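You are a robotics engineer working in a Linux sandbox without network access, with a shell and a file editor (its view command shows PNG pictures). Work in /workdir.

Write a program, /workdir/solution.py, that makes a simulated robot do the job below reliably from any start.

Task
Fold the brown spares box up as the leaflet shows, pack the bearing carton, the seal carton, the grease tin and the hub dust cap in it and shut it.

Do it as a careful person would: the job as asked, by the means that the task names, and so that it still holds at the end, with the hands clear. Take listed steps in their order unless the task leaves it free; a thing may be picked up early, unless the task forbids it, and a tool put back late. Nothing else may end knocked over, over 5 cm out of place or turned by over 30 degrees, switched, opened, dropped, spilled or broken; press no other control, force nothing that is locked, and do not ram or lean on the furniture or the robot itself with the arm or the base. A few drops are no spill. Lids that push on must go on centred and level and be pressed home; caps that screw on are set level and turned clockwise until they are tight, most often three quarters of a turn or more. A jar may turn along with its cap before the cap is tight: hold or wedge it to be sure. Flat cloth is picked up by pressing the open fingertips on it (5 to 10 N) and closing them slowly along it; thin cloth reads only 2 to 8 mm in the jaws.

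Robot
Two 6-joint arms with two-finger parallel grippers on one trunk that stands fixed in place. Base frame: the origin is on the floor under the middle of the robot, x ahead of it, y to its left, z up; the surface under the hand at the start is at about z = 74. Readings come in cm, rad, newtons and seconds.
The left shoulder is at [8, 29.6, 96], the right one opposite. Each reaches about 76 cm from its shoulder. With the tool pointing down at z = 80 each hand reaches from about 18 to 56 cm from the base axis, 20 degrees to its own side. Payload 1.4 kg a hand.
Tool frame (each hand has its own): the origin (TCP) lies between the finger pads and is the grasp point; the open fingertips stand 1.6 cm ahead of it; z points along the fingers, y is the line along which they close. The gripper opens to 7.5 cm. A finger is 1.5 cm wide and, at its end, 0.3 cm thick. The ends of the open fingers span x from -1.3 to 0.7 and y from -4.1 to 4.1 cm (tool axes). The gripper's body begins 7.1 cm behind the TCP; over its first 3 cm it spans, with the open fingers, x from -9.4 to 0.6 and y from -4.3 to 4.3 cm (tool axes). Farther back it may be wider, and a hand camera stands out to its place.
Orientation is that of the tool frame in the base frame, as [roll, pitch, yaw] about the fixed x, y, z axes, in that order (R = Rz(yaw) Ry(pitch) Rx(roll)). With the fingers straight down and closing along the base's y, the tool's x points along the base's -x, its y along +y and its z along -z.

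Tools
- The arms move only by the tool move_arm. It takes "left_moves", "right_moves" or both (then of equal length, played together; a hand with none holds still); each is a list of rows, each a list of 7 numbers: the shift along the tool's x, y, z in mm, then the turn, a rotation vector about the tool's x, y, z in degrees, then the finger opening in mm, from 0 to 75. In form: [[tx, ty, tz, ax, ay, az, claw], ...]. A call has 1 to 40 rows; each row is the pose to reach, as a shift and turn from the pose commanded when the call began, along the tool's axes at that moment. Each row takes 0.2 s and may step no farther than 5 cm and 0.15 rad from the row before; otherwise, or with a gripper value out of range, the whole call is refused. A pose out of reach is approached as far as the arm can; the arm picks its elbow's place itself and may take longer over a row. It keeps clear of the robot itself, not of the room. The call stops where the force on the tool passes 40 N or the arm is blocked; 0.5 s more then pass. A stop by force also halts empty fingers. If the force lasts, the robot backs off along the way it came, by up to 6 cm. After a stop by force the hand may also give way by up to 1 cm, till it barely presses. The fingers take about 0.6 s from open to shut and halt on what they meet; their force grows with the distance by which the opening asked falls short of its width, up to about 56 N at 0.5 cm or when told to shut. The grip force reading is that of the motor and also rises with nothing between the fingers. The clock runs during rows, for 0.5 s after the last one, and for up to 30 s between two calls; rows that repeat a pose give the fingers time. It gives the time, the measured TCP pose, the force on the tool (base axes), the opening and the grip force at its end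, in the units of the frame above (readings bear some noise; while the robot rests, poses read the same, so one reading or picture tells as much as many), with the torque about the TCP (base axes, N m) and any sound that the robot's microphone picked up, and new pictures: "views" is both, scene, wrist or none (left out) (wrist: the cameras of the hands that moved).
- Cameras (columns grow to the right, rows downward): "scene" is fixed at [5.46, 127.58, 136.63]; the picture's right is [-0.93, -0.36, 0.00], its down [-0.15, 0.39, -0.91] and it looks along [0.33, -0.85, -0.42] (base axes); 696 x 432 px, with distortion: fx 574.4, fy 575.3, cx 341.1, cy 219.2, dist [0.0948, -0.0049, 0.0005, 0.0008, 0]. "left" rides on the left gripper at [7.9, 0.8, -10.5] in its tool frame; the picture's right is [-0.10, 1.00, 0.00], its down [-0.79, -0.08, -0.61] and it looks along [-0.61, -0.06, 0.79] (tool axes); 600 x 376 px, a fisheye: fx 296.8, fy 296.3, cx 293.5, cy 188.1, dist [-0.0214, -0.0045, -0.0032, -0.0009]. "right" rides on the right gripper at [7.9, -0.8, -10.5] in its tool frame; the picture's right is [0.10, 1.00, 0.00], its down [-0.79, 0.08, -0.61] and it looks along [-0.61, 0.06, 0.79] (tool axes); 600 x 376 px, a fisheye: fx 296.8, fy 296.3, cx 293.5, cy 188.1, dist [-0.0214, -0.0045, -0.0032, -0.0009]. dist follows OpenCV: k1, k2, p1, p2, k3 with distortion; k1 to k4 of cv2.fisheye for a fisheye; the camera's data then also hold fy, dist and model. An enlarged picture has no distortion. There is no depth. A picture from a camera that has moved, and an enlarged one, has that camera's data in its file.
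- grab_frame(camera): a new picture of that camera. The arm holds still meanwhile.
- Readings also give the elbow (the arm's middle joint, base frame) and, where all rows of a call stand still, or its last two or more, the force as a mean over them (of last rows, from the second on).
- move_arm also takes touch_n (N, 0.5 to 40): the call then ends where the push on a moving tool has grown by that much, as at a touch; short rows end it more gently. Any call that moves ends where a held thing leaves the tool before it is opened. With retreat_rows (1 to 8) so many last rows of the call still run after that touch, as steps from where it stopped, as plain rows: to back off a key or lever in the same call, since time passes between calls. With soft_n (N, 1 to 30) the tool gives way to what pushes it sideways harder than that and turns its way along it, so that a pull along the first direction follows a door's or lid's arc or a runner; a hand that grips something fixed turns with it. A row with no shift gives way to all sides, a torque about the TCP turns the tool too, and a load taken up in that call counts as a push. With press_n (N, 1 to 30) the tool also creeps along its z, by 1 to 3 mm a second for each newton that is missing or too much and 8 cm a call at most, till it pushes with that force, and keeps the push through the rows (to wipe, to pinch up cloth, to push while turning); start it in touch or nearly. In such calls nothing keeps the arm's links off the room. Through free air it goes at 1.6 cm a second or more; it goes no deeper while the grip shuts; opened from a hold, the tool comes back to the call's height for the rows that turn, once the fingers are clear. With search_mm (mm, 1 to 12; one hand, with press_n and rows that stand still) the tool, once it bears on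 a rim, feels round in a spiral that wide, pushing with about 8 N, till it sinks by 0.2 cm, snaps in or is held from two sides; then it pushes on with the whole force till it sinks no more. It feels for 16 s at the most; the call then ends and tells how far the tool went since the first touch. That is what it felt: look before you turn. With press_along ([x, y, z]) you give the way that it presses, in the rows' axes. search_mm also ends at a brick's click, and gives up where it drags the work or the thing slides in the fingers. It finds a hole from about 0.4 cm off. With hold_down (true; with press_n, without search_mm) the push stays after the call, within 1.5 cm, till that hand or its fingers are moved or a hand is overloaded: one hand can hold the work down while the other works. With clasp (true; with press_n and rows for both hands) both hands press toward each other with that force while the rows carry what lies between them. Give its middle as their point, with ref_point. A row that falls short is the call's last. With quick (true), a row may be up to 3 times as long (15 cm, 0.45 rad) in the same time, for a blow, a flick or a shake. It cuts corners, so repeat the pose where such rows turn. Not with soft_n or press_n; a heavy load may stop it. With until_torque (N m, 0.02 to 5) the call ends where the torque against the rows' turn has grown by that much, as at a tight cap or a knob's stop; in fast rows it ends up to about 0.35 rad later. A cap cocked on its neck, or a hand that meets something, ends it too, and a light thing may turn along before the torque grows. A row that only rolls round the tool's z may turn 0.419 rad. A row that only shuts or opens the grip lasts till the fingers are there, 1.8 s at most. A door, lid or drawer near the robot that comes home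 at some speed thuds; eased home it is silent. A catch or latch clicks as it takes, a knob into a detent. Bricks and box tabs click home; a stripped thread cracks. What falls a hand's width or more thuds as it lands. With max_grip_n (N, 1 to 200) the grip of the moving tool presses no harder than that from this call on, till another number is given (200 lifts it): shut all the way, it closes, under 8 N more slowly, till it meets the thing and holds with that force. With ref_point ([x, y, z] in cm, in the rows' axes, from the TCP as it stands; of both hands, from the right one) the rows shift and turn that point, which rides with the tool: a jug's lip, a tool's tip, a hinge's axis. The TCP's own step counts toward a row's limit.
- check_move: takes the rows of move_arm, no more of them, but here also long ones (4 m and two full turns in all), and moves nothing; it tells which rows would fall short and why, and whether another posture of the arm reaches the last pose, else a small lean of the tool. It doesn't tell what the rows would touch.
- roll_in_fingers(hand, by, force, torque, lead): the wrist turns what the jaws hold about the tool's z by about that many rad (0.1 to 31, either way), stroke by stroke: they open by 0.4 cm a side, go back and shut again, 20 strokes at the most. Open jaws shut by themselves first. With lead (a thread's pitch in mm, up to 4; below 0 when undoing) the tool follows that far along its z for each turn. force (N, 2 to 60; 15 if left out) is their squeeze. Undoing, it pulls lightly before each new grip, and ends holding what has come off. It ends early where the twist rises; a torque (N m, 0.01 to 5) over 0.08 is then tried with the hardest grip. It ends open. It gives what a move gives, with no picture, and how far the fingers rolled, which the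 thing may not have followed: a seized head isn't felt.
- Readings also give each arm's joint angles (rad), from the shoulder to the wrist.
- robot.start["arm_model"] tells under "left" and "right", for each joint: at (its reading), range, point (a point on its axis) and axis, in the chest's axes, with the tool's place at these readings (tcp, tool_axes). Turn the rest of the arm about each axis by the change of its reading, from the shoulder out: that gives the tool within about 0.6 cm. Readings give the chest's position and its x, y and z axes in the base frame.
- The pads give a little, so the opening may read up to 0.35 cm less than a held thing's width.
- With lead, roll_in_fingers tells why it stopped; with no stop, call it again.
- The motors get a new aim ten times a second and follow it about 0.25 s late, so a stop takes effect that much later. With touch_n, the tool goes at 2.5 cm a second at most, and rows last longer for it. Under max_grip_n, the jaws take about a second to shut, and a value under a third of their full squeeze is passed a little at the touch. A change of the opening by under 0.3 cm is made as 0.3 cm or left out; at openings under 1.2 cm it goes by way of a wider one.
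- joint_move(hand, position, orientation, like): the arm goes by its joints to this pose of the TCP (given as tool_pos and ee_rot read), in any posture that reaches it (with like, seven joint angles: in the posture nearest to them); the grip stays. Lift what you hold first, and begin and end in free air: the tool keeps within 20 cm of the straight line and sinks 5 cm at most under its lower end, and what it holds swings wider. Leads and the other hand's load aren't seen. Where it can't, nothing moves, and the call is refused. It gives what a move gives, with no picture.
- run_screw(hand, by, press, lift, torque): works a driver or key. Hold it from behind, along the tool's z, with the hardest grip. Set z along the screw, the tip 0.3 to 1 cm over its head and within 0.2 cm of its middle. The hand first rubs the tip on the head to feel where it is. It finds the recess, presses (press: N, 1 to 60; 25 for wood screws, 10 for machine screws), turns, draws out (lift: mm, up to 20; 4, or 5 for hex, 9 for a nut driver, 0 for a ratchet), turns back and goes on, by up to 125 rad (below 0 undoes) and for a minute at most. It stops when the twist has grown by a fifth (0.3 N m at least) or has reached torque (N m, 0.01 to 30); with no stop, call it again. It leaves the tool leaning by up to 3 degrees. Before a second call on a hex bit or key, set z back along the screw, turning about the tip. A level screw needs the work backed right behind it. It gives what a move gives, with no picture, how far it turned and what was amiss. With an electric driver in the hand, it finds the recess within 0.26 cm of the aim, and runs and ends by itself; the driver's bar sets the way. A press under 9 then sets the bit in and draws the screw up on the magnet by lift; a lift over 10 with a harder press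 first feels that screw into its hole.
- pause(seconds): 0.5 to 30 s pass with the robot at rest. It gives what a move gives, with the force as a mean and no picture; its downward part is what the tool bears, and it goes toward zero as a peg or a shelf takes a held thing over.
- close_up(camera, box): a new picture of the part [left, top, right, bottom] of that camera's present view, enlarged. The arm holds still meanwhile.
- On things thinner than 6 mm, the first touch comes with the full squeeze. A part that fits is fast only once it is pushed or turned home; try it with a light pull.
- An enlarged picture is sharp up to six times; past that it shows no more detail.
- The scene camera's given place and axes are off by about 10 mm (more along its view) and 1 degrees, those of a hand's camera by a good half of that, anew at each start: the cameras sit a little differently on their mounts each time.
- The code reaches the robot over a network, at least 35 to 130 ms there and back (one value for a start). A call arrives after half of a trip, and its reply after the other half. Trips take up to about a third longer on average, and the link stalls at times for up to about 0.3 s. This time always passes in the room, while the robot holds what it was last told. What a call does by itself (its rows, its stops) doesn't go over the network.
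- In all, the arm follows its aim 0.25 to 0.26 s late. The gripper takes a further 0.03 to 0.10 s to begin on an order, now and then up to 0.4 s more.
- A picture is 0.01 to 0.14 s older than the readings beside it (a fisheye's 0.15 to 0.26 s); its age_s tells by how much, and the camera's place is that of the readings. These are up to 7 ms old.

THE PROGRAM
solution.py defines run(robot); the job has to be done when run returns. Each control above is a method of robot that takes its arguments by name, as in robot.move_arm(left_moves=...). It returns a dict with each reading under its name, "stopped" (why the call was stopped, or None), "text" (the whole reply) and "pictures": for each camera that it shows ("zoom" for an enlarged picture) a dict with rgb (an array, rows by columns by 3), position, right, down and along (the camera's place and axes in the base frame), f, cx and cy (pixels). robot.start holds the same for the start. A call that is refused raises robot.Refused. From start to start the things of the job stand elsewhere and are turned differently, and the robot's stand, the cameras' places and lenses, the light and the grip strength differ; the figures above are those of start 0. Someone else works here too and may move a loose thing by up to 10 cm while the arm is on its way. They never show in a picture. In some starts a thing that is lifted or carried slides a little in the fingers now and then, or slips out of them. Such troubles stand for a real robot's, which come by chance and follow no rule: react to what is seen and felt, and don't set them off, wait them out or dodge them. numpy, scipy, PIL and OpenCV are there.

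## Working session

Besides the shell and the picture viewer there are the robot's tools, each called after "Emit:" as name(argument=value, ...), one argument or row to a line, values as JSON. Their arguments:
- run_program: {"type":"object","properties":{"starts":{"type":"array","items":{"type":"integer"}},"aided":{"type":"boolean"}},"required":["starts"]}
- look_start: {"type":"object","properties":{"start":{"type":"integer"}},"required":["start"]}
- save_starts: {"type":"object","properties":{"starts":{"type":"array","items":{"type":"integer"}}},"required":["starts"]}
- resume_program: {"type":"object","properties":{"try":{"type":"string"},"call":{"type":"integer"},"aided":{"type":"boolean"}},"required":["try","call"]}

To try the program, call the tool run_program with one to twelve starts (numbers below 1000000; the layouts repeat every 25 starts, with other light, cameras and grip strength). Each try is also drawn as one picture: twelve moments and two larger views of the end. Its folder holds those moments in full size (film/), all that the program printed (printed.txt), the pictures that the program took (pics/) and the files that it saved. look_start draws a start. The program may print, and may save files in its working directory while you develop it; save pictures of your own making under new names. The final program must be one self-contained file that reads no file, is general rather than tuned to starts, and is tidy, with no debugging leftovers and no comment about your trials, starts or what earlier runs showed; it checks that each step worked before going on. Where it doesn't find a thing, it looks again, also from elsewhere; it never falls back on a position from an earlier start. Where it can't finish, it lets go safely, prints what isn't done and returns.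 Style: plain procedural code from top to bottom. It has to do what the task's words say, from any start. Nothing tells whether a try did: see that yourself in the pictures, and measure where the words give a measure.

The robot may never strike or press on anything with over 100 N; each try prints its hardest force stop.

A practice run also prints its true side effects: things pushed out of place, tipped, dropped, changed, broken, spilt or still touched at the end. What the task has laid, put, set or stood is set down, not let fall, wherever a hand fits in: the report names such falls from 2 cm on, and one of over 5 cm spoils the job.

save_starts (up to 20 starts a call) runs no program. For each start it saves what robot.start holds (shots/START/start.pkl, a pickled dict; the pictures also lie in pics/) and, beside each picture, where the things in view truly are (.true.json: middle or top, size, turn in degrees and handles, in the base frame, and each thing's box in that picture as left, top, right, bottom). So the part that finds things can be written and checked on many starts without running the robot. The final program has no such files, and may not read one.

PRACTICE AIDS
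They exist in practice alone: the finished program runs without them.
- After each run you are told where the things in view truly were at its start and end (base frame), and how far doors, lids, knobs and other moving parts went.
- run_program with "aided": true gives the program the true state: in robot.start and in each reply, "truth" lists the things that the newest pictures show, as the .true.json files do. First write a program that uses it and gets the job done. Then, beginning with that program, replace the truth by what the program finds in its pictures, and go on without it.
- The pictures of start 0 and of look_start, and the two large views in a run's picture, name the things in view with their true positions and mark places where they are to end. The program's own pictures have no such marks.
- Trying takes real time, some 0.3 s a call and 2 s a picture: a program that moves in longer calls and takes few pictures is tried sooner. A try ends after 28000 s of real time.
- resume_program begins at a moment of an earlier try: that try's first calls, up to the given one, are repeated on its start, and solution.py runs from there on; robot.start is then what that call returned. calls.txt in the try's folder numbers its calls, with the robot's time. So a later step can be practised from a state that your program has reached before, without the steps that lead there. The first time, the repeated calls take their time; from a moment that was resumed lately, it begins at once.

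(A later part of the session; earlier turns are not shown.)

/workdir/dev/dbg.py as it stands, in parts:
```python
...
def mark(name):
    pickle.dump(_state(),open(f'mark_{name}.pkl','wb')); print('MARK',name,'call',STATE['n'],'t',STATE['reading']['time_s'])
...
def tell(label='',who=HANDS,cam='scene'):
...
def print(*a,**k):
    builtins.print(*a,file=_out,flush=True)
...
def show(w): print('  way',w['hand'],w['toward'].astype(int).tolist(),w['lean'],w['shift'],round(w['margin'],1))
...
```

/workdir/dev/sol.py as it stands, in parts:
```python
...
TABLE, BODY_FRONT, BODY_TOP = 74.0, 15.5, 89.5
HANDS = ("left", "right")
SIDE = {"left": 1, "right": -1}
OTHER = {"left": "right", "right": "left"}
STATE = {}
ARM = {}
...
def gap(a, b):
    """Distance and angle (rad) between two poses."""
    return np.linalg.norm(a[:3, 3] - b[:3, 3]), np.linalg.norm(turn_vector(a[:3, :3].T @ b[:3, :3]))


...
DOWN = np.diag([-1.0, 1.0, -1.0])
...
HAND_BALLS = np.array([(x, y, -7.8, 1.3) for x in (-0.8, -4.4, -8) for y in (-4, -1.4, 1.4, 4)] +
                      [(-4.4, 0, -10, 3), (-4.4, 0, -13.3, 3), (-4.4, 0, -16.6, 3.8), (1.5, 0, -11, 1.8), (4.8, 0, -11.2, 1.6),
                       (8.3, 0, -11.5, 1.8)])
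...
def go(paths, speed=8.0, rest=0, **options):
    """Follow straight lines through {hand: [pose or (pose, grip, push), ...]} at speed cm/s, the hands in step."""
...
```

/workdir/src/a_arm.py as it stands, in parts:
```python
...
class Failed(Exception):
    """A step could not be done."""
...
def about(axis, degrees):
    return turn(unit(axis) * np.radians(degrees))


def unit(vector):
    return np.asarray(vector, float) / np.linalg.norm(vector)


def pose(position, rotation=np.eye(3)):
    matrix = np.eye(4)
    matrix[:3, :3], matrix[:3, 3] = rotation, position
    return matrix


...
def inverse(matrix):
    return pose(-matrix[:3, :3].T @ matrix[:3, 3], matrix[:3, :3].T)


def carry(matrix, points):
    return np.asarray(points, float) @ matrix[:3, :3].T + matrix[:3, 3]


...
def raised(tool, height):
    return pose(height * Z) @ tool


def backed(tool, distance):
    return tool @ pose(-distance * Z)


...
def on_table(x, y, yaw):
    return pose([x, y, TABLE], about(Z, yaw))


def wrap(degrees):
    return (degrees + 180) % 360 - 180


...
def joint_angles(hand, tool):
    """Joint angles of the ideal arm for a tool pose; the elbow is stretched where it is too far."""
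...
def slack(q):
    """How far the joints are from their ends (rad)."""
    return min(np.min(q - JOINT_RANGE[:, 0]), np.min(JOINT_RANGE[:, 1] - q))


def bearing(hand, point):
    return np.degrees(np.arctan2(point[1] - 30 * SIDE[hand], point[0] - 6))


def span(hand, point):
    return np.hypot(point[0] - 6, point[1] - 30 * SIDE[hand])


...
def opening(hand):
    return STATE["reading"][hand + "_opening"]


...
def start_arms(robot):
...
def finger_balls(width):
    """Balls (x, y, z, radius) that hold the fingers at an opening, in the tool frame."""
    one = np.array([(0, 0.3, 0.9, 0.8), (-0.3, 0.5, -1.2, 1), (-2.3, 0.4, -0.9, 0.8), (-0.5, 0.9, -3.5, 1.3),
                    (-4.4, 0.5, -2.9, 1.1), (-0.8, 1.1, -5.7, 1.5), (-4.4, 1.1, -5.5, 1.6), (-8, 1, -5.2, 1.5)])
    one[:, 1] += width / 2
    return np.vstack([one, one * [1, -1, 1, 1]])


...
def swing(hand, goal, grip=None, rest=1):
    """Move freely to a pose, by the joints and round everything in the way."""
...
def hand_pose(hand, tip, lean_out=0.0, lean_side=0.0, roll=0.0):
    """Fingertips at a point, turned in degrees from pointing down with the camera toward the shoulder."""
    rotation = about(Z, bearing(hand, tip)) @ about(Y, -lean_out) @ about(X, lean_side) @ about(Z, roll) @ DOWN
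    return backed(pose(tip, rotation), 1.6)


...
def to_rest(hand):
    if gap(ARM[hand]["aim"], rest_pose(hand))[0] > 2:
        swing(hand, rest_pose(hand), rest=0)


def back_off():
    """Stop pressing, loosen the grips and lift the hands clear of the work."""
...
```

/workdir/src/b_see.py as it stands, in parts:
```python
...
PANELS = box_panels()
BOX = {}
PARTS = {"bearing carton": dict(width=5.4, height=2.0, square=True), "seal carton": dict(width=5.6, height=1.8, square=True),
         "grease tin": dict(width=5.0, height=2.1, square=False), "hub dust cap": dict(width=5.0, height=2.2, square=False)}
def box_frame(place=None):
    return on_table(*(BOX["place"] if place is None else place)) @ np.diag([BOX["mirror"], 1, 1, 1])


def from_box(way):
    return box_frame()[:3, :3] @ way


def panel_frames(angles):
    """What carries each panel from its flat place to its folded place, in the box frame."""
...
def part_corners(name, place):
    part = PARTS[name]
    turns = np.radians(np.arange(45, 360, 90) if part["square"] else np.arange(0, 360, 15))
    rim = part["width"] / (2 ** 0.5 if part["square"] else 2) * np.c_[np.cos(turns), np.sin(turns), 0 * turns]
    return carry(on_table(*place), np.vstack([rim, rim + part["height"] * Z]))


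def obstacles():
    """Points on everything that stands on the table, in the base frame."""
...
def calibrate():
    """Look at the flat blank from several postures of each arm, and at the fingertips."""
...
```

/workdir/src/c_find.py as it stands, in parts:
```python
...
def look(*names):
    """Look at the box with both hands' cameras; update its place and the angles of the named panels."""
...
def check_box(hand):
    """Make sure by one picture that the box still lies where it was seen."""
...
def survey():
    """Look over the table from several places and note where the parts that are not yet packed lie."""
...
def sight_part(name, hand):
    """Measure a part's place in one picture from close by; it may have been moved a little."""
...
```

```bash
cd /workdir; cat > src/d_fold.py <<'E'


# ---------------------------------------------------------------- hand poses in the box frame

def aim_at(at, along, camera, point=(0, 0, 1.6)):
    """Pose of a tool that points along a way, its camera to one side and its point at a place (all box frame)."""
    z = unit(along)
    x = unit(camera - np.dot(camera, z) * z)
    return box_frame() @ pose(at, np.column_stack([x, BOX["mirror"] * np.cross(z, x), z])) @ pose(-np.asarray(point, float))


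def slant(toward, degrees):
    """A way that leans from straight down toward a level way."""
    return np.sin(np.radians(degrees)) * unit(toward) - np.cos(np.radians(degrees)) * Z


def astride(way, at, tilt, point=(0, 0, 1.6)):
    """Pose of jaws that close across a crease, the fingers tilted outward over it and leaning along it."""
    along = slant(way["out"], tilt) * np.cos(np.radians(way["lean"])) + way["toward"] * np.sin(np.radians(way["lean"]))
    return aim_at(at + way["shift"] * way["toward"], along, -way["toward"], point)


def inner_tip(way, width):
    """The middle of the rounded end of the finger that is on the floor panel's side, in the tool frame."""
    side = -np.sign(astride(way, 0 * Z, 0)[:3, 1] @ from_box(way["out"]))
    return np.array([0.5 * np.sign(way["lean"]), side * (width / 2 + 0.16), 1.44])


def outer_tip(way, width):
    return inner_tip(way, width) * [1, -1, 1]


def on_panel(name, angle, inside):
    """The point so far inside the free edge of a panel that is folded by the angle."""
    panel, angles = PANELS[name], dict.fromkeys(PANELS, 0.0)
    angles[name] = angle
    return carry(panel_frames(angles)[name], panel["crease"] + (panel["length"] - inside) * panel["out"])


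def box_dots(skip=()):
    frames = panel_frames(BOX["angles"])
    return np.vstack([carry(box_frame() @ frames[name], panel["dots"]) for name, panel in PANELS.items() if name not in skip])


def room(hand, tool, dots):
    """How well a pose suits an arm: the least of its margins to joint ends, the robot's body, the table and the dots."""
    q = joint_angles(hand, tool @ ARM[hand]["warp"])
    balls = np.vstack([HAND_BALLS, (-8.4, 0, -5.2, 1.5)])
    link = about(Z, -SIDE[hand] * np.degrees(q[0])) @ about(Y, np.degrees(sum(q[1:4]))) @ Z
    centres = np.vstack([carry(tool, balls[:, :3]), carry(tool, [-4.4, 0, -16.63]) - 7.4 * link])
    radii = np.r_[balls[:, 3], 3.5]
    body = np.hypot(np.maximum(centres[:, 0] - BODY_FRONT, 0), np.maximum(centres[:, 2] - BODY_TOP, 0)) - radii
    things = cdist(centres, dots).min(1) - radii
    return min(25 * (slack(q) - 0.05), body.min() - 2, 5 * (np.min(centres[:, 2] - radii) - TABLE - 0.4), 4 * (things.min() - 0.4))


def best_way(name, spots, places, leans, lean_cost):
    """The hand, its side, lean and place along a crease that leave the most room at the spots (point, tilt)."""
    out, best = PANELS[name]["out"], dict(margin=-99)
    shifts = [box_frame(place) @ inverse(box_frame()) for place in places]
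    dots = [carry(shift, box_dots(skip=(name, "inner wall"))) for shift in shifts]
    aside = 4 if name.endswith("side") else 2
    for hand, toward, lean, shift in product(HANDS, (np.cross(out, Z), np.cross(Z, out)), leans, (0, aside, -aside)):
        way = dict(hand=hand, out=out, toward=toward, lean=lean, shift=shift)
        cost, margin = lean_cost * abs(lean) + 0.1 * abs(shift), 6
        for (at, tilt), i in product(spots, range(len(places))):
            if margin - cost > best["margin"]:
                margin = min(margin, room(hand, shifts[i] @ astride(way, at, tilt), dots[i]))
        if margin - cost > best["margin"]:
            best = dict(way, margin=margin - cost)
    show(name, best)  # dev
    return best


def come_over(way, tool, grip):
    """Send the other hand to its rest, bring this one to a pose over the box and see that the box is still there."""
    if way.get("margin", 0) < -4:
        raise Failed("the panel is out of reach")
    to_rest(OTHER[way["hand"]])
    swing(way["hand"], tool, grip, rest=2)
    check_box(way["hand"])


def expect_card(hand):
    if not 0.08 < opening(hand) < 0.6:
        raise Failed(f"the {hand} hand missed the card")


def hold_down(hand, at, force, along, camera, check=False):
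    """Press the shut fingertips on a point of the box and leave them there."""
    tool = aim_at(np.asarray(at, float), along, camera)
    swing(hand, raised(tool, 8), 0, rest=2)
    if check:
        check_box(hand)
    go({hand: [raised(tool, 1)]})
    go({hand: [tool] + [(tool, 0, -share * force * Z) for share in (0.3, 0.6, 1)]}, speed=4)


def let_go(hand):
    tool = ARM[hand]["aim"]
    go({hand: [(tool, 0, 0 * Z), raised(tool, 8)]})


# ---------------------------------------------------------------- sliding the box to where the hands reach a step best

def change_to(station):
    """The slide and turn that bring the box to a station, which is given for a lid that lies to the right."""
    x, y, yaw = station
    change = np.array([x, y, yaw] if BOX["mirror"] > 0 else [x, -y, 180 - yaw]) - BOX["place"]
    return np.r_[change[:2], wrap(change[2])]


def is_at(station):
    change = change_to(station)
    return np.linalg.norm(change[:2]) < 2 and abs(change[2]) < 4.5


def slide_flat(change):
    """Press a fingertip on each end of the flat blank and slide it along the table."""
    spots = [[(0, -17.7), (11.4, -12), (-11.4, -12), (0, -11.8)], [(0, 34), (-10.4, 26), (10.4, 26), (0, 28), (0, 20)]]
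    dots, paths = box_dots(), {}
    for share in (1, 0.7, 0.4):
        places, paths = [BOX["place"] + part * change for part in np.linspace(0, share, 7)], {}
        for hand, choices in zip(BOX["hands"], spots):
            for spot in choices:
                tips = [carry(box_frame(place), (*spot, 0.3)) for place in places]
                path = [hand_pose(hand, tip, np.clip(2.5 * (span(hand, tip) - 40), 0, 40)) for tip in tips]
                if hand not in paths and min(room(hand, tool, dots) for tool in path) > 1:
                    paths[hand] = path
                    print("  slide", hand, spot, share)  # dev
        if len(paths) == 2:
            break
    else:
        raise Failed("the flat box is out of reach")
    to_rest(HANDS[1])
    for hand, path in paths.items():
        swing(hand, raised(path[0], 4), 0)
    go({hand: [raised(path[0], 1), path[0], (path[0], 0, -8 * Z)] for hand, path in paths.items()}, speed=4)
    for hand, path in paths.items():
        ways = np.gradient([tool[:3, 3] for tool in path], axis=0)
        paths[hand] = [(tool, 0, 3.5 * way / (np.linalg.norm(way) + 0.1) - 8 * Z) for tool, way in zip(path, ways)]
    go(paths, speed=6, rest=2)
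    go({hand: [(path[-1][0], 0, 0 * Z), raised(path[-1][0], 5)] for hand, path in paths.items()})
    BOX["place"] = BOX["place"] + 0.85 * share * change


def slide_to(station):
    """Slide the box to a station: by a side wall, once one stands."""
    change = change_to(station)
    handles = [name for name in ("near side", "far side") if BOX["angles"][name] > 55]
    if not handles:
        return slide_flat(change)
    places, ways = [BOX["place"] + share * change for share in np.linspace(0, 1, 9)], []
    for name in handles:
        at, tilt = on_panel(name, BOX["angles"][name], 2), BOX["angles"][name] - 90
        ways.append(dict(best_way(name, [(at, tilt), (at + 5 * Z, tilt)], places[::4], (0, 15, -15, 30), 0.04), at=at, tilt=tilt))
    way = max(ways, key=lambda way: way["margin"])
    hand, tool = way["hand"], astride(way, way["at"], way["tilt"])
    come_over(way, raised(backed(tool, 3.5), 2), 35)
    go({hand: [backed(tool, 3.5), tool, (tool, 0)]}, speed=6, rest=2, max_grip_n=200)
    expect_card(hand)
    path = [box_frame(place) @ inverse(box_frame()) @ tool for place in places]
    BOX["place"] = places[-1]
    go({hand: [raised(tool, 0.15) for tool in path] + path[-1:]}, speed=9, rest=2)
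    go({hand: [(path[-1], 30), backed(path[-1], 5)]})


# ---------------------------------------------------------------- folding a panel whose neighbour lies on the table

def springs_to(most):
    """The angle at which a crease stays after it was bent to the angle most."""
    return max(0.6 * most - 10, most - 65)


def pinch_up(name):
    """Press one fingertip on the neighbour, close the other on the panel's edge and tilt the hand, which lifts the edge."""
    length, edge, start = PANELS[name]["length"], on_panel(name, 0, 0), on_panel(name, 0, 3.5)
    way = best_way(name, [(on_panel(name, 57, length / 2), 57), (start + 5 * Z, -5), (start, -5)], [BOX["place"]], (0, 10, -10, 20), 0.1)
    hand, inward, width, shut = way["hand"], -from_box(way["out"]), min(length + 1.4, 6.9), 10 * length - 7
    wide = width + 0.6

    def at(height, tilt, width, inside):
        return astride(way, edge - (inside + 0.16) * way["out"] + height * Z, tilt, inner_tip(way, width))

    come_over(way, at(8, -5, wide, width), 10 * wide)
    ARM[hand]["touch"] = inner_tip(way, 3)
    go({hand: [at(1.2, -5, wide, width)]})
    go({hand: [at(0.5, -4.5, wide, width)] + [(at(0.4, -3.5, wide, width), 10 * wide, -push * Z) for push in (6, 13, 19, 23, 26)]},
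       speed=3, rest=1)
    go({hand: [(at(0.4, -3.5, width, width), shut)]}, speed=30, rest=5, max_grip_n=20)
    for tilt, press, push, rest in ((3, 26, 7, 0), (11, 26, 7, 0), (20, 26, 5, 3), (40, 20, 1, 0), (57, 14, 0, 1), (30, 12, 0, 0)):
        width = opening(hand)
        ARM[hand]["touch"] = inner_tip(way, width)
        go({hand: [(at(0.3, tilt, width, width + 0.008 * min(tilt, 44)), shut, push * inward - press * Z)]}, speed=4, rest=rest)
        if tilt == 57: tell("pinched", hand)  # dev
        if opening(hand) < shut / 10 + 0.08:
            break
    width = opening(hand)
    go({hand: [(at(0.3, tilt, width, width + 0.3), 10 * width + 2, -8 * Z), (at(0.3, tilt, width + 1.5, width + 0.3), 10 * width + 15),
               (at(0.4, tilt, width + 1.5, width + 0.3), 10 * width + 15, 0 * Z), at(4.5, 10, width + 1.5, width + 0.3)]}, speed=6)
    ARM[hand]["touch"] = 1.6 * Z


def face_grip(name, way, angle):
    """Pose that holds a panel by its faces at an angle; below 68 degrees the jaws scissor it."""
    tilt = max(angle - 90, -22)
    across = 2.0 * np.sin(np.radians(90 + tilt - angle))
    return astride(way, on_panel(name, angle, 2.0) + across / 2 * slant(way["out"], 90 + tilt), tilt)


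def grip_and_bend(name, way, most):
    """Take a lifted panel by its faces and bend it to the angle most."""
    hand, begin, press = way["hand"], BOX["angles"][name], -6 * Z
    tool, width = face_grip(name, way, begin), 20 * np.sin(np.radians(max(68 - begin, 0)))
    come_over(way, raised(backed(tool, 2.5), 3), width + 16)
    go({hand: [backed(tool, 2.5), tool]}, speed=5, rest=1)
    go({hand: [(tool, width + 3), (tool, 0, press / 2)]}, speed=4, rest=1, max_grip_n=20)
    go({hand: [(face_grip(name, way, angle), 0, press) for angle in np.linspace(begin, max(begin, 68), 7)[1:]]}, speed=4, max_grip_n=200)
    expect_card(hand)
    go({hand: [face_grip(name, way, angle) for angle in np.linspace(max(begin, 68), most, 10)[1:]]}, speed=7, rest=3)


def crease(name, force):
    """Bend a lifted panel right over and bear down on it, so that it springs back only to upright."""
    most, last, begin = 150, 93, BOX["angles"][name]
    first = (on_panel(name, begin, 1.2), max(begin - 90, -22))
    spots = [(on_panel(name, most, 2), most - 90), (first[0] + 4 * Z, first[1]), first, (on_panel(name, 105, 2), 15)]
    way = best_way(name, spots, [BOX["place"]], (0, 15, -15, 30), 0.04)
    hand, inward = way["hand"], -from_box(way["out"])
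    grip_and_bend(name, way, most)
    tool = face_grip(name, way, most)
    go({hand: [(tool, 0, 6 * inward - 15 * Z), (tool, 0, 7 * inward - force * Z)]}, speed=5, rest=25)
    tell("hard", hand)  # dev
    go({hand: [(tool, 0, -6 * Z)]})
    tool = face_grip(name, way, last)
    go({hand: [face_grip(name, way, angle) for angle in np.linspace(most, last, 6)[1:]] + [(tool, 0, 0 * Z), (tool, 35), tool, backed(tool, 4)]})
    BOX["angles"][name] = 88


# ---------------------------------------------------------------- the ears

def ear_grip(name, angle, flip):
    """Pose that holds an ear by its faces from above, the camera toward the ear's end (flip 1) or its crease (-1)."""
    panel = PANELS[name]
    frame = panel_frames({**BOX["angles"], name: angle, panel["parent"]: 87})[name]
    up = PANELS[panel["parent"]]["out"]
    at = carry(frame, panel["crease"] + (3.8 + 0.5 * flip) * panel["out"] + 0.8 * up)
    return aim_at(at, frame[:3, :3] @ -up, flip * frame[:3, :3] @ panel["out"])


def turn_ear(name, hand, most):
    """Roll an ear inward as far as the wrist allows, at most to the angle most."""
    begin, dots, best = BOX["angles"][name], box_dots(), (0, 0)
    for flip in (1, -1):
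        for angle in np.linspace(begin, most, 24):
            tool = ear_grip(name, angle, flip)
            if min(room(hand, tool, dots), room(hand, raised(tool, 3), dots)) < 0.5:
                break
            best = max(best, (angle, flip))
    most, flip = best
    print("  ear", name, hand, flip, round(most))  # dev
    if most < 125:
        raise Failed(f"the {name} is out of reach")
    tool = ear_grip(name, begin, flip)
    swing(hand, raised(tool, 6), 32, rest=0)
    go({hand: [backed(tool, 2.5), tool, (tool, 0)]}, speed=6, rest=2, max_grip_n=200)
    expect_card(hand)
    go({hand: [ear_grip(name, angle, flip) for angle in np.linspace(begin, most, 16)[1:]]}, speed=9, rest=3)
    BOX["angles"][name] = springs_to(most) - 7
    last = springs_to(most)
    tool = ear_grip(name, last, flip)
    go({hand: [ear_grip(name, angle, flip) for angle in np.linspace(most, last, 7)[1:]] + [(tool, 24), tool, backed(tool, 5)]}, speed=9)


def turn_ears(names, hand):
    """Turn ears in with one hand while the other holds the end of the box that is on its own side."""
    holder = OTHER[hand]
    at = np.array([0, -11 if holder == BOX["hands"][0] else 29, 0.3])
    to_rest(hand)
    hold_down(holder, at, 10, slant(-at[1] * Y, 20), carry(inverse(box_frame()), [6, 30 * SIDE[holder], TABLE]) - at, check=True)
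    for name in names:
        turn_ear(name, hand, 160 if "back" in name else 152)
    let_go(holder)


# ---------------------------------------------------------------- the front wall

def front_way(shift):
    return dict(hand=BOX["hands"][0], out=-Y, toward=-X, lean=0, shift=shift)


def hold_floor():
    hold_down(BOX["hands"][1], (1.5, 2.5, 0.3), 22, slant(-Y, 30), X)


def raise_front():
    """Bend the inner wall over, then pull the front wall upright by it."""
    way = front_way(0)
    hand = way["hand"]

    def grip(front, total):
        frame = panel_frames({**BOX["angles"], "front wall": front, "wall top": 0, "inner wall": total - front})["inner wall"]
        return astride(way, carry(frame, [0, -18.24, 0.15]), total - 90)

    grip_and_bend("inner wall", way, 120)
    go({hand: [(grip(0, total), 0, 0 * Z) for total in (110, 100)]})
    BOX["angles"]["inner wall"] = 100
    hold_floor()
    for low, high, push in ((0, 30, 4 * Z), (30, 88, 4 * from_box(Y) + 4 * Z)):
        go({hand: [(grip(front, 100 + front / 22), 0, push) for front in np.linspace(low, high, 7)[1:]]}, speed=6, rest=1)
    tell("front up", hand)  # dev
    tool = grip(55, 112)
    go({hand: [(grip(77, 107), 0, 0 * Z), grip(66, 109), tool, (tool, 45), tool, backed(tool, 4.5)]})
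    BOX["angles"].update({"front wall": 40, "inner wall": 56})
    let_go(OTHER[hand])


def roll_over():
    """Push the front wall upright with one finger, roll the inner wall down with the other and press till the tabs click."""
    way, inward = front_way(-4), from_box(Y)
    hand = way["hand"]

    def at(y, z, tilt, width, push=0, down=0, lean=0):
        tool = astride(dict(way, lean=lean), np.array([0, y - 9.15, z]), tilt, outer_tip(way, width))
        return tool, 10 * width, push * inward - down * Z

    def rolled(angle, push, down):
        cos, sin = np.cos(np.radians(angle)), np.sin(np.radians(angle))
        outer = np.array([-0.56, 3.0])
        across = np.array([-0.52 - 3.2 * cos + 0.31 * sin, 6.11 + 3.2 * sin + 0.31 * cos]) - outer
        return at(*outer, -np.degrees(np.arctan2(across[1], across[0])), np.linalg.norm(across) - 0.32, push, down)

    to_rest(OTHER[hand])
    swing(hand, at(-9, 13, -35, 5)[0], 50, rest=2)
    check_box(hand)
    hold_floor()
    go({hand: [at(-11, 9, -45, 5), at(-10, 3.2, -52, 5), at(-6, 3.2, -52, 5, 1), at(-3, 3.2, -52, 5, 1, 1)]})
    go({hand: [rolled(160, 1, 2)] + [rolled(angle, 0, 5 if angle < 200 else 8) for angle in range(170, 230, 10)]}, speed=4, rest=2)
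    go({hand: [at(-0.4, 2.7, -5, 2.2, 1, 8)]}, speed=3, rest=1)
    go({hand: [(at(-0.3, 2.6, 0, 0.96)[0], 0, -8 * Z)]}, speed=3, rest=4, max_grip_n=200)
    tell("pinched", hand)  # dev
    STATE["clicks"] = 0
    if opening(hand) < 1.3:
        tool = at(-0.3, 1.3, 0, 0.96, lean=-18)[0]
        go({hand: [(at(-0.3, 1.8, 0, 0.96, lean=-10)[0], 13, -3 * Z)]}, speed=4, rest=1)
        ARM[hand]["touch"] = np.array([-8.5, 0, -6.1])
        go({hand: [(tool, 13, -force * Z) for force in (8, 18, 25)]}, speed=3, rest=2)
        for grip in (7.5, 7, 6, 0, 0):
            if STATE["clicks"] < 2:
                go({hand: [(tool, grip)]}, speed=30, rest=5)
                go({hand: [(tool, 13)]}, speed=30, rest=5)
                tell(f"cycle {grip}", hand)  # dev
        go({hand: [(tool, 13, 0 * Z)]}, speed=5)
        ARM[hand]["touch"] = 1.6 * Z
    tool = ARM[hand]["aim"]
    go({hand: [(tool, 30, 0 * Z), raised(tool, 9)]})
    if STATE["clicks"]:
        BOX["angles"].update({"front wall": 90, "wall top": 86, "inner wall": 94, "near front ear": 90, "far front ear": 90})
    let_go(OTHER[hand])


# ---------------------------------------------------------------- the back wall and the lid

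def raise_lid():
    """Take the flap and by it fold the lid's crease, then the back wall's, then the flap's own."""
    holder, hand = BOX["hands"]
    way = dict(hand=hand, out=Y, toward=-X, lean=38, shift=0)

    def grip(back, lid, flap, pull=0):
        frames = panel_frames({**BOX["angles"], "back wall": back, "lid": lid, "lid flap": flap})
        tool = astride(way, carry(frames["lid flap"], [0, 34.3, 0.15]), back + lid + flap - 90)
        return tool, 0, pull * from_box(frames["lid"][:3, 1])

    grip_and_bend("lid flap", way, 68)
    go({hand: [grip(0, 0, 68)]})
    BOX["angles"]["lid flap"] = 68
    hold_down(holder, (0, 11.5, 0.3), 15, slant(Y, 20), about(Z, 300) @ X)
    go({hand: [(grip(0, lid, 70 - lid)[0], 0, 2 * Z) for lid in (10, 20, 30, 40, 55)]}, speed=6, rest=1)
    go({hand: [grip(0, 40, 30), grip(0, 22, 48)]}, speed=6)
    BOX["angles"].update({"lid": 22, "lid flap": 48})
    let_go(holder)
    hold_down(holder, (-2.5, -2, 0.3), 22, [0.21, 0.53, -1], about(Z, 240) @ X)
    go({hand: [grip(0, 35, 35), grip(0, 50, 20), grip(20, 50, 0, 5), grip(45, 42, -15, 4), grip(70, 32, -15, 5), grip(88, 25, -15, 6)]},
       speed=6, rest=2)
    go({hand: [grip(65, 22, -5), grip(45, 18, 15), grip(33, 14, 40), grip(33, 14, 70), grip(33, 14, 105)]}, rest=2)
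    tool = grip(36, 18, 55)[0]
    go({hand: [tool, (tool, 35), tool, backed(tool, 5)]})
    BOX["angles"].update({"back wall": 24, "lid": 23, "lid flap": 51})
    let_go(holder)


def shut_lid():
    """One hand pushes the back wall and the lid over and backs them; the other tucks the flap in and presses the lid home."""
    front, rear = BOX["hands"]
    forward, way = -from_box(Y), dict(out=Y, toward=-X, lean=0, shift=0)
    leaning = dict(way, lean=25)

    def behind(y, z, tilt, width=0, push=0):
        return astride(leaning, np.array([0, y, z]), tilt, inner_tip(leaning, width)), 10 * width, push * forward

    def backing(y, tilt, push):
        return astride(leaning, np.array([0, y, 3.4]), tilt, outer_tip(leaning, 7.3)), 73, push * forward

    def fork(lid, flap, push=0):
        frames = panel_frames({**BOX["angles"], "back wall": 90, "lid": lid, "lid flap": flap})
        lower = carry(frames["lid flap"], [0, 34.75, -0.16])
        across = carry(frames["lid"], [0, 30.25, -0.16]) - lower
        width = np.linalg.norm(across) - 0.32
        tool = astride(way, lower, np.degrees(np.arctan2(across[2], across[1])), inner_tip(way, width))
        return tool, 10 * width, push * from_box(frames["lid flap"][:3, 2])

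    def on_top(z, tilt, width, down):
        return astride(way, np.array([0, -6.3, z]), tilt, outer_tip(way, width)), 10 * width, -down * Z

    stop = astride(way, np.array([0, -9.6, 3.5]), 55)
    come_over(dict(hand=front), raised(backed(stop, 4), 5), 0)
    swing(rear, behind(33, 11, -52)[0], 0)
    go({front: [backed(stop, 3), stop], rear: [behind(28, 7.5, -66), behind(19, 7.5, -70)]})
    go({front: [stop, (stop, 0, -1.5 * forward)], rear: [behind(14, 8.5, -68, 0, 2), behind(9.2, 10, -68, 0, 2)]}, speed=6, rest=1)
    go({rear: [backing(12, -68, 1), backing(9.6, -66, 2), backing(9.5, -44, 2)]}, speed=4, rest=1)
    tell("backed")  # dev
    flap = min(BOX["angles"]["lid flap"], 52)
    go({front: [(backed(stop, 6), 40, 0 * Z), raised(backed(stop, 6), 11), raised(fork(54, flap)[0], 3)]})
    steps = ((63, flap, 0), (65, 78, 2.5), (69, 98, 4.5), (71, 104, 5), (78, 103, 4.5))
    go({front: [fork(*step) for step in steps], rear: [backing(9.5, -44, 1 + 0.6 * step[2]) for step in steps]}, speed=3, rest=1)
    tell("tucked", front)  # dev
    go({front: [on_top(8.9, 20, 3.2, 1), on_top(7, 0, 2.3, 3), on_top(5.8, 0, 2.3, 8)], rear: [backing(9.5, -44, 1)]}, speed=4, rest=3)
    go({front: [on_top(6, 0, 2.3, 0), on_top(22, 0, 2.3, 0)], rear: [behind(7, 10, -44, 7.3), behind(14, 17, -44, 7.3)]})
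    BOX["angles"].update({"back wall": 89, "lid": 90, "lid flap": 88})
E
cat > src/e_run.py <<'E'


# ---------------------------------------------------------------- carrying the parts

def part_grip(place, heading, lean):
    """Pose of jaws round a part that lies on the table, the fingers leaning toward a heading."""
    return backed(pose([place[0], place[1], TABLE + 0.85 + 0.005 * lean], about(Z, heading) @ about(Y, -lean) @ DOWN), 1.1)


def grip_room(hand, tool, dots):
    """How well a grip suits an arm, the way in and out and the room for the open fingers counted."""
    fingers = finger_balls(7.2)
    spare = min(np.min(cdist(carry(backed(tool, back), fingers[:, :3]), dots).min(1) - fingers[:, 3]) for back in (0, 2, 4))
    return min(3, 4 * (spare + 0.5), *(room(hand, near, dots) for near in (tool, raised(tool, 3), backed(tool, 7))))


def best_grip(name):
    """The margin, heading and lean of the best grip on a part."""
    part = PARTS[name]
    hand, place, dots = part["hand"], part["place"], obstacles()
    dots = np.vstack([dots[0], dots[(np.linalg.norm(dots[:, :2] - place[:2], axis=1) < 30) & (dots[:, 2] > TABLE + 0.5)]])
    home, grips = bearing(hand, place), []
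    faces = place[2] + np.arange(0, 360, 90) if part["square"] else home + np.arange(-90, 91, 30)
    for face, askew, lean in product(faces, (0, 10, -10, 18, -18) if part["square"] else (0,), (12, 20, 30, 40, 48)):
        aside = abs(wrap(face + askew - home))
        if aside < 100:
            margin = grip_room(hand, part_grip(place, face + askew, lean), dots)
            grips.append((margin - 0.03 * lean - 0.1 * abs(askew) - 0.005 * aside, margin, face + askew, lean))
    return max(grips)[1:]


def pull_in(name):
    """Press on a part that is too far to grip and slide it toward the shoulder."""
    part, dots = PARTS[name], obstacles()
    hand, top = part["hand"], np.r_[part["place"][:2], TABLE + part["height"]]
    inward = -about(Z, bearing(hand, top)) @ X
    poses = [hand_pose(hand, top + 0.5 * inward, lean, 0, roll) for lean in (40, 48, 58, 68) for roll in (0, 90, -90)]
    tool = max(poses, key=lambda tool: min(2, room(hand, tool, dots), room(hand, raised(tool, 3), dots)))
    end = pose(10 * inward) @ tool
    swing(hand, raised(tool, 3), 0)
    go({hand: [tool, (tool, 0, -5 * Z), (tool, 0, 2 * inward - 5 * Z), end, (end, 0, 0 * Z), raised(end, 4)]}, speed=5)
    part["place"][:2] += 8 * inward[:2]


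def take(name):
    """Go to a part, looking as the hand comes near, and grip it. Gives the grip's heading and lean."""
    part = PARTS[name]
    hand, tool = part["hand"], None
    to_rest(OTHER[hand])
    for _ in range(6):
        if tool is None:
            far = span(hand, part["place"])
            tool = backed(part_grip(part["place"], bearing(hand, part["place"]), np.clip(2.2 * (far - 38), 8, 48)), 12 + max(far - 66, 0))
        swing(hand, tool, 75, rest=2)
        if not sight_part(name, hand):
            raise Failed(f"the {name} is not where it was")
        STATE["taking"] = name
        margin, heading, lean = best_grip(name)
        STATE["taking"] = None
        print(f"  grip {name} {margin:.1f} {wrap(heading - bearing(hand, part['place'])):.0f} {lean}")  # dev
        grip = part_grip(part["place"], heading, lean)
        if margin < 0 and span(hand, part["place"]) > 55:
            pull_in(name)
            tool = None
        elif margin < -2:
            raise Failed(f"there is no room to grip the {name}")
        elif np.all(np.less(gap(tool, backed(grip, 7)), (2, 0.2))):
            go({hand: [backed(grip, 3), grip]}, speed=6, rest=1)
            go({hand: [(grip, 0)]}, speed=30, rest=4, max_grip_n=20)
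            if not holds(name):
                raise Failed(f"the grip missed the {name}")
            return heading, lean
        else:
            tool = backed(grip, 7)
    raise Failed(f"the {name} could not be reached")


def holds(name):
    return -0.5 < opening(PARTS[name]["hand"]) - PARTS[name]["width"] < 1.0


def set_down(name, tool):
    hand = PARTS[name]["hand"]
    go({hand: [raised(tool, 1)]}, speed=6)
    go({hand: [(tool, 0, -3 * Z)]}, speed=3, rest=2)
    held = holds(name)
    go({hand: [(tool, min(10 * PARTS[name]["width"] + 8, 75), 0 * Z)]}, speed=30, rest=2)
    go({hand: [raised(tool, 8 if span(hand, tool[:3, 3]) < 55 else 4)]})
    ARM[hand]["load"] = np.zeros((0, 4))
    if not held:
        raise Failed(f"the {name} slipped out of the fingers")


def carry_part(name, goal, height):
    """Carry a gripped part at a height to a pose and set it down; if the way is barred, put it back."""
    part, hand = PARTS[name], PARTS[name]["hand"]
    grip = ARM[hand]["aim"]
    corners = carry(inverse(grip), part_corners(name, part["place"])[::1 if part["square"] else 3])
    ARM[hand]["load"], STATE["taking"] = np.c_[corners, np.full(len(corners), 0.3)], name
    try:
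        go({hand: [raised(grip, height if span(hand, part["place"]) < 55 else 3)]})
        swing(hand, raised(goal, height), rest=2)
        if holds(name) and height > 5:
            check_box(hand)
    except Failed:
        if holds(name):
            swing(hand, raised(grip, height))
            set_down(name, grip)
        raise
    finally:
        STATE["taking"] = None
    if not holds(name):
        raise Failed(f"the {name} slipped out of the fingers")
    set_down(name, goal)
    moved = goal @ inverse(grip) @ on_table(*part["place"])
    part["place"] = np.array([moved[0, 3], moved[1, 3], np.degrees(np.arctan2(moved[1, 0], moved[0, 0]))])


def park(name):
    """Set a part down beside the robot, out of the way of the folding and within easy reach."""
    part, hand = PARTS[name], PARTS[name]["hand"]
    if SIDE[hand] * part["place"][1] > 46 and span(hand, part["place"]) < 48:
        return
    lean = take(name)[1]
    STATE["taking"], spots = name, []
    dots = obstacles()
    for spot in product(np.arange(24, 50, 2), SIDE[hand] * np.arange(48, 59, 2)):
        tool = part_grip(spot, bearing(hand, spot), lean)
        bare = min(cdist([spot], dots[:, :2]).min() - 8, STATE["busy"].query(spot)[0] - 5, 48 - span(hand, spot))
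        spots.append((min(bare, 1) + min(room(hand, tool, dots), 2) - 0.02 * np.linalg.norm(spot - part["place"][:2]), spot))
    spot = max(spots)[1]
    print("  park", name, np.round(max(spots)[0], 1), np.array(spot))  # dev
    carry_part(name, part_grip(spot, bearing(hand, spot), lean), 3.5)


def pack(name):
    """Set a part down in its quarter of the floor: the front hand fills the front row, the other the back row."""
    part, hand = PARTS[name], PARTS[name]["hand"]
    at = carry(inverse(box_frame()), np.r_[part["place"][:2], TABLE])
    inside = abs(at[0]) < 6 and -6.2 < at[1] < 6.5
    try:
        lean = take(name)[1]
    except Failed:
        if not inside or not sight_part(name, hand):
            raise
        back_off()
        part["packed"] = True
        return
    in_front = hand == BOX["hands"][0]
    column = sum(other["hand"] == hand and "packed" in other for other in PARTS.values())
    spot = carry(box_frame(), [7 * column - 3.5, -3.8 if in_front else 3.4, 0])
    way = from_box(Y if in_front else -X)
    goal = part_grip(spot, np.degrees(np.arctan2(way[1], way[0])), lean)
    below = [other["height"] for other in PARTS.values() if "packed" in other and np.linalg.norm(other["place"][:2] - spot[:2]) < 5.3]
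    carry_part(name, raised(goal, 0.3 + max(below, default=0)), 7.5)
    part["packed"] = True


def move_part(name, step):
    """Do a step with a part; after a mishap find the box and the parts again and start the step anew."""
    for _ in range(5):
        try:
            return step(name)
        except Failed as failure:
            print(f"Trying again: {failure}.")
            back_off()
            look()
            survey()
    raise Failed(f"the {name} could not be moved")


# ---------------------------------------------------------------- the steps of the leaflet

# Where the box lies (x, y, turn) for each step, for a lid that lies to the right.
FOR_SIDES, FOR_FRONT, FOR_WINGS, FOR_LID = (42, -3, 134), (40, 4.5, 167), (30.3, 18, 226), (39, 2.5, 202)
EARS = ("near back ear", "near front ear", "far front ear", "far back ear")


def stand_up(name, station):
    """Fold a side wall or a lid wing upright. Like each step below, it does one thing and tells whether all was done already."""
    angle = BOX["angles"][name]
    if angle > 82:
        return True
    if not is_at(station):
        slide_to(station)
    elif angle < 16:
        pinch_up(name)
    else:
        crease(name, 24 if name.endswith("side") else 20)


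def lift_edge(name, station):
    if BOX["angles"]["inner wall" if name == "wall top" else name] > 16:
        return True
    if not is_at(station):
        slide_to(station)
    else:
        pinch_up(name)


def fold_ears():
    names = [name for name in EARS if BOX["angles"][name] < 55]
    if not names:
        return True
    if not is_at(FOR_FRONT):
        slide_to(FOR_FRONT)
    elif names == [EARS[-1]]:
        turn_ears(names, BOX["hands"][1])
    else:
        turn_ears([name for name in names if name != EARS[-1]], BOX["hands"][0])


def fold_front():
    if BOX["angles"]["front wall"] > 82 and BOX["angles"]["wall top"] > 70:
        return True
    if not is_at(FOR_FRONT):
        slide_to(FOR_FRONT)
    elif BOX["angles"]["front wall"] < 25:
        raise_front()
    else:
        roll_over()


def fold_back():
    if BOX["angles"]["back wall"] > 12 and BOX["angles"]["lid flap"] > 35:
        return True
    if not is_at(FOR_LID):
        slide_to(FOR_LID)
    else:
        raise_lid()


def shut():
    if BOX["angles"]["back wall"] > 80 and BOX["angles"]["back wall"] + BOX["angles"]["lid"] > 175:
        return True
    if not is_at(FOR_LID):
        slide_to(FOR_LID)
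    else:
        shut_lid()


def work(what, panels, step, *arguments):
    """Go on with a step, looking at the box and the panels after each move, until it is seen to be done."""
    for _ in range(9):
        try:
            if step(*arguments):
                mark(what)  # dev
                return
        except Failed as failure:
            print(f"Trying again: {failure}.")
            back_off()
        look(*panels)
    raise Failed(f"{what} could not be done")


def do_job():
    calibrate()
    survey()
    mark("survey")  # dev
    for i, name in enumerate(sorted(PARTS, key=lambda name: -PARTS[name]["place"][1])):
        PARTS[name]["hand"] = HANDS[i // 2]
    for name in sorted(PARTS, key=lambda name: -abs(PARTS[name]["place"][1])):
        move_part(name, park)
    look()
    mark("parked")  # dev
    for side in ("near", "far"):
        work(f"the {side} side wall", (f"{side} side", f"{side} front ear", f"{side} back ear"), stand_up, f"{side} side", FOR_SIDES)
    work("lifting the inner wall", ("inner wall",), lift_edge, "wall top", FOR_SIDES)
    work("the ears", EARS, fold_ears)
    work("the front wall", ("front wall", "inner wall"), fold_front)
    for name in ("far lid wing", "near lid wing"):
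        work(f"the {name}", (name,), stand_up, name, FOR_WINGS)
    work("lifting the flap", ("lid flap",), lift_edge, "lid flap", FOR_LID)
    work("the back wall", ("back wall", "lid", "lid flap"), fold_back)
    for name in sorted(PARTS, key=lambda name: BOX["hands"].index(PARTS[name]["hand"])):
        move_part(name, pack)
    look("back wall", "lid", "lid flap")
    mark("packed")  # dev
    work("shutting the lid", ("back wall", "lid", "lid flap"), shut)


def run(robot):
    start_arms(robot)
    try:
        do_job()
        print("The box is folded, packed and shut.")
    except Failed as failure:
        print(f"Not finished: {failure}.")
        back_off()
    for hand in HANDS:
        try:
            to_rest(hand)
        except Failed as failure:
            print(f"The {hand} hand stays where it is: {failure}.")
E
```

```text
(no output)
```

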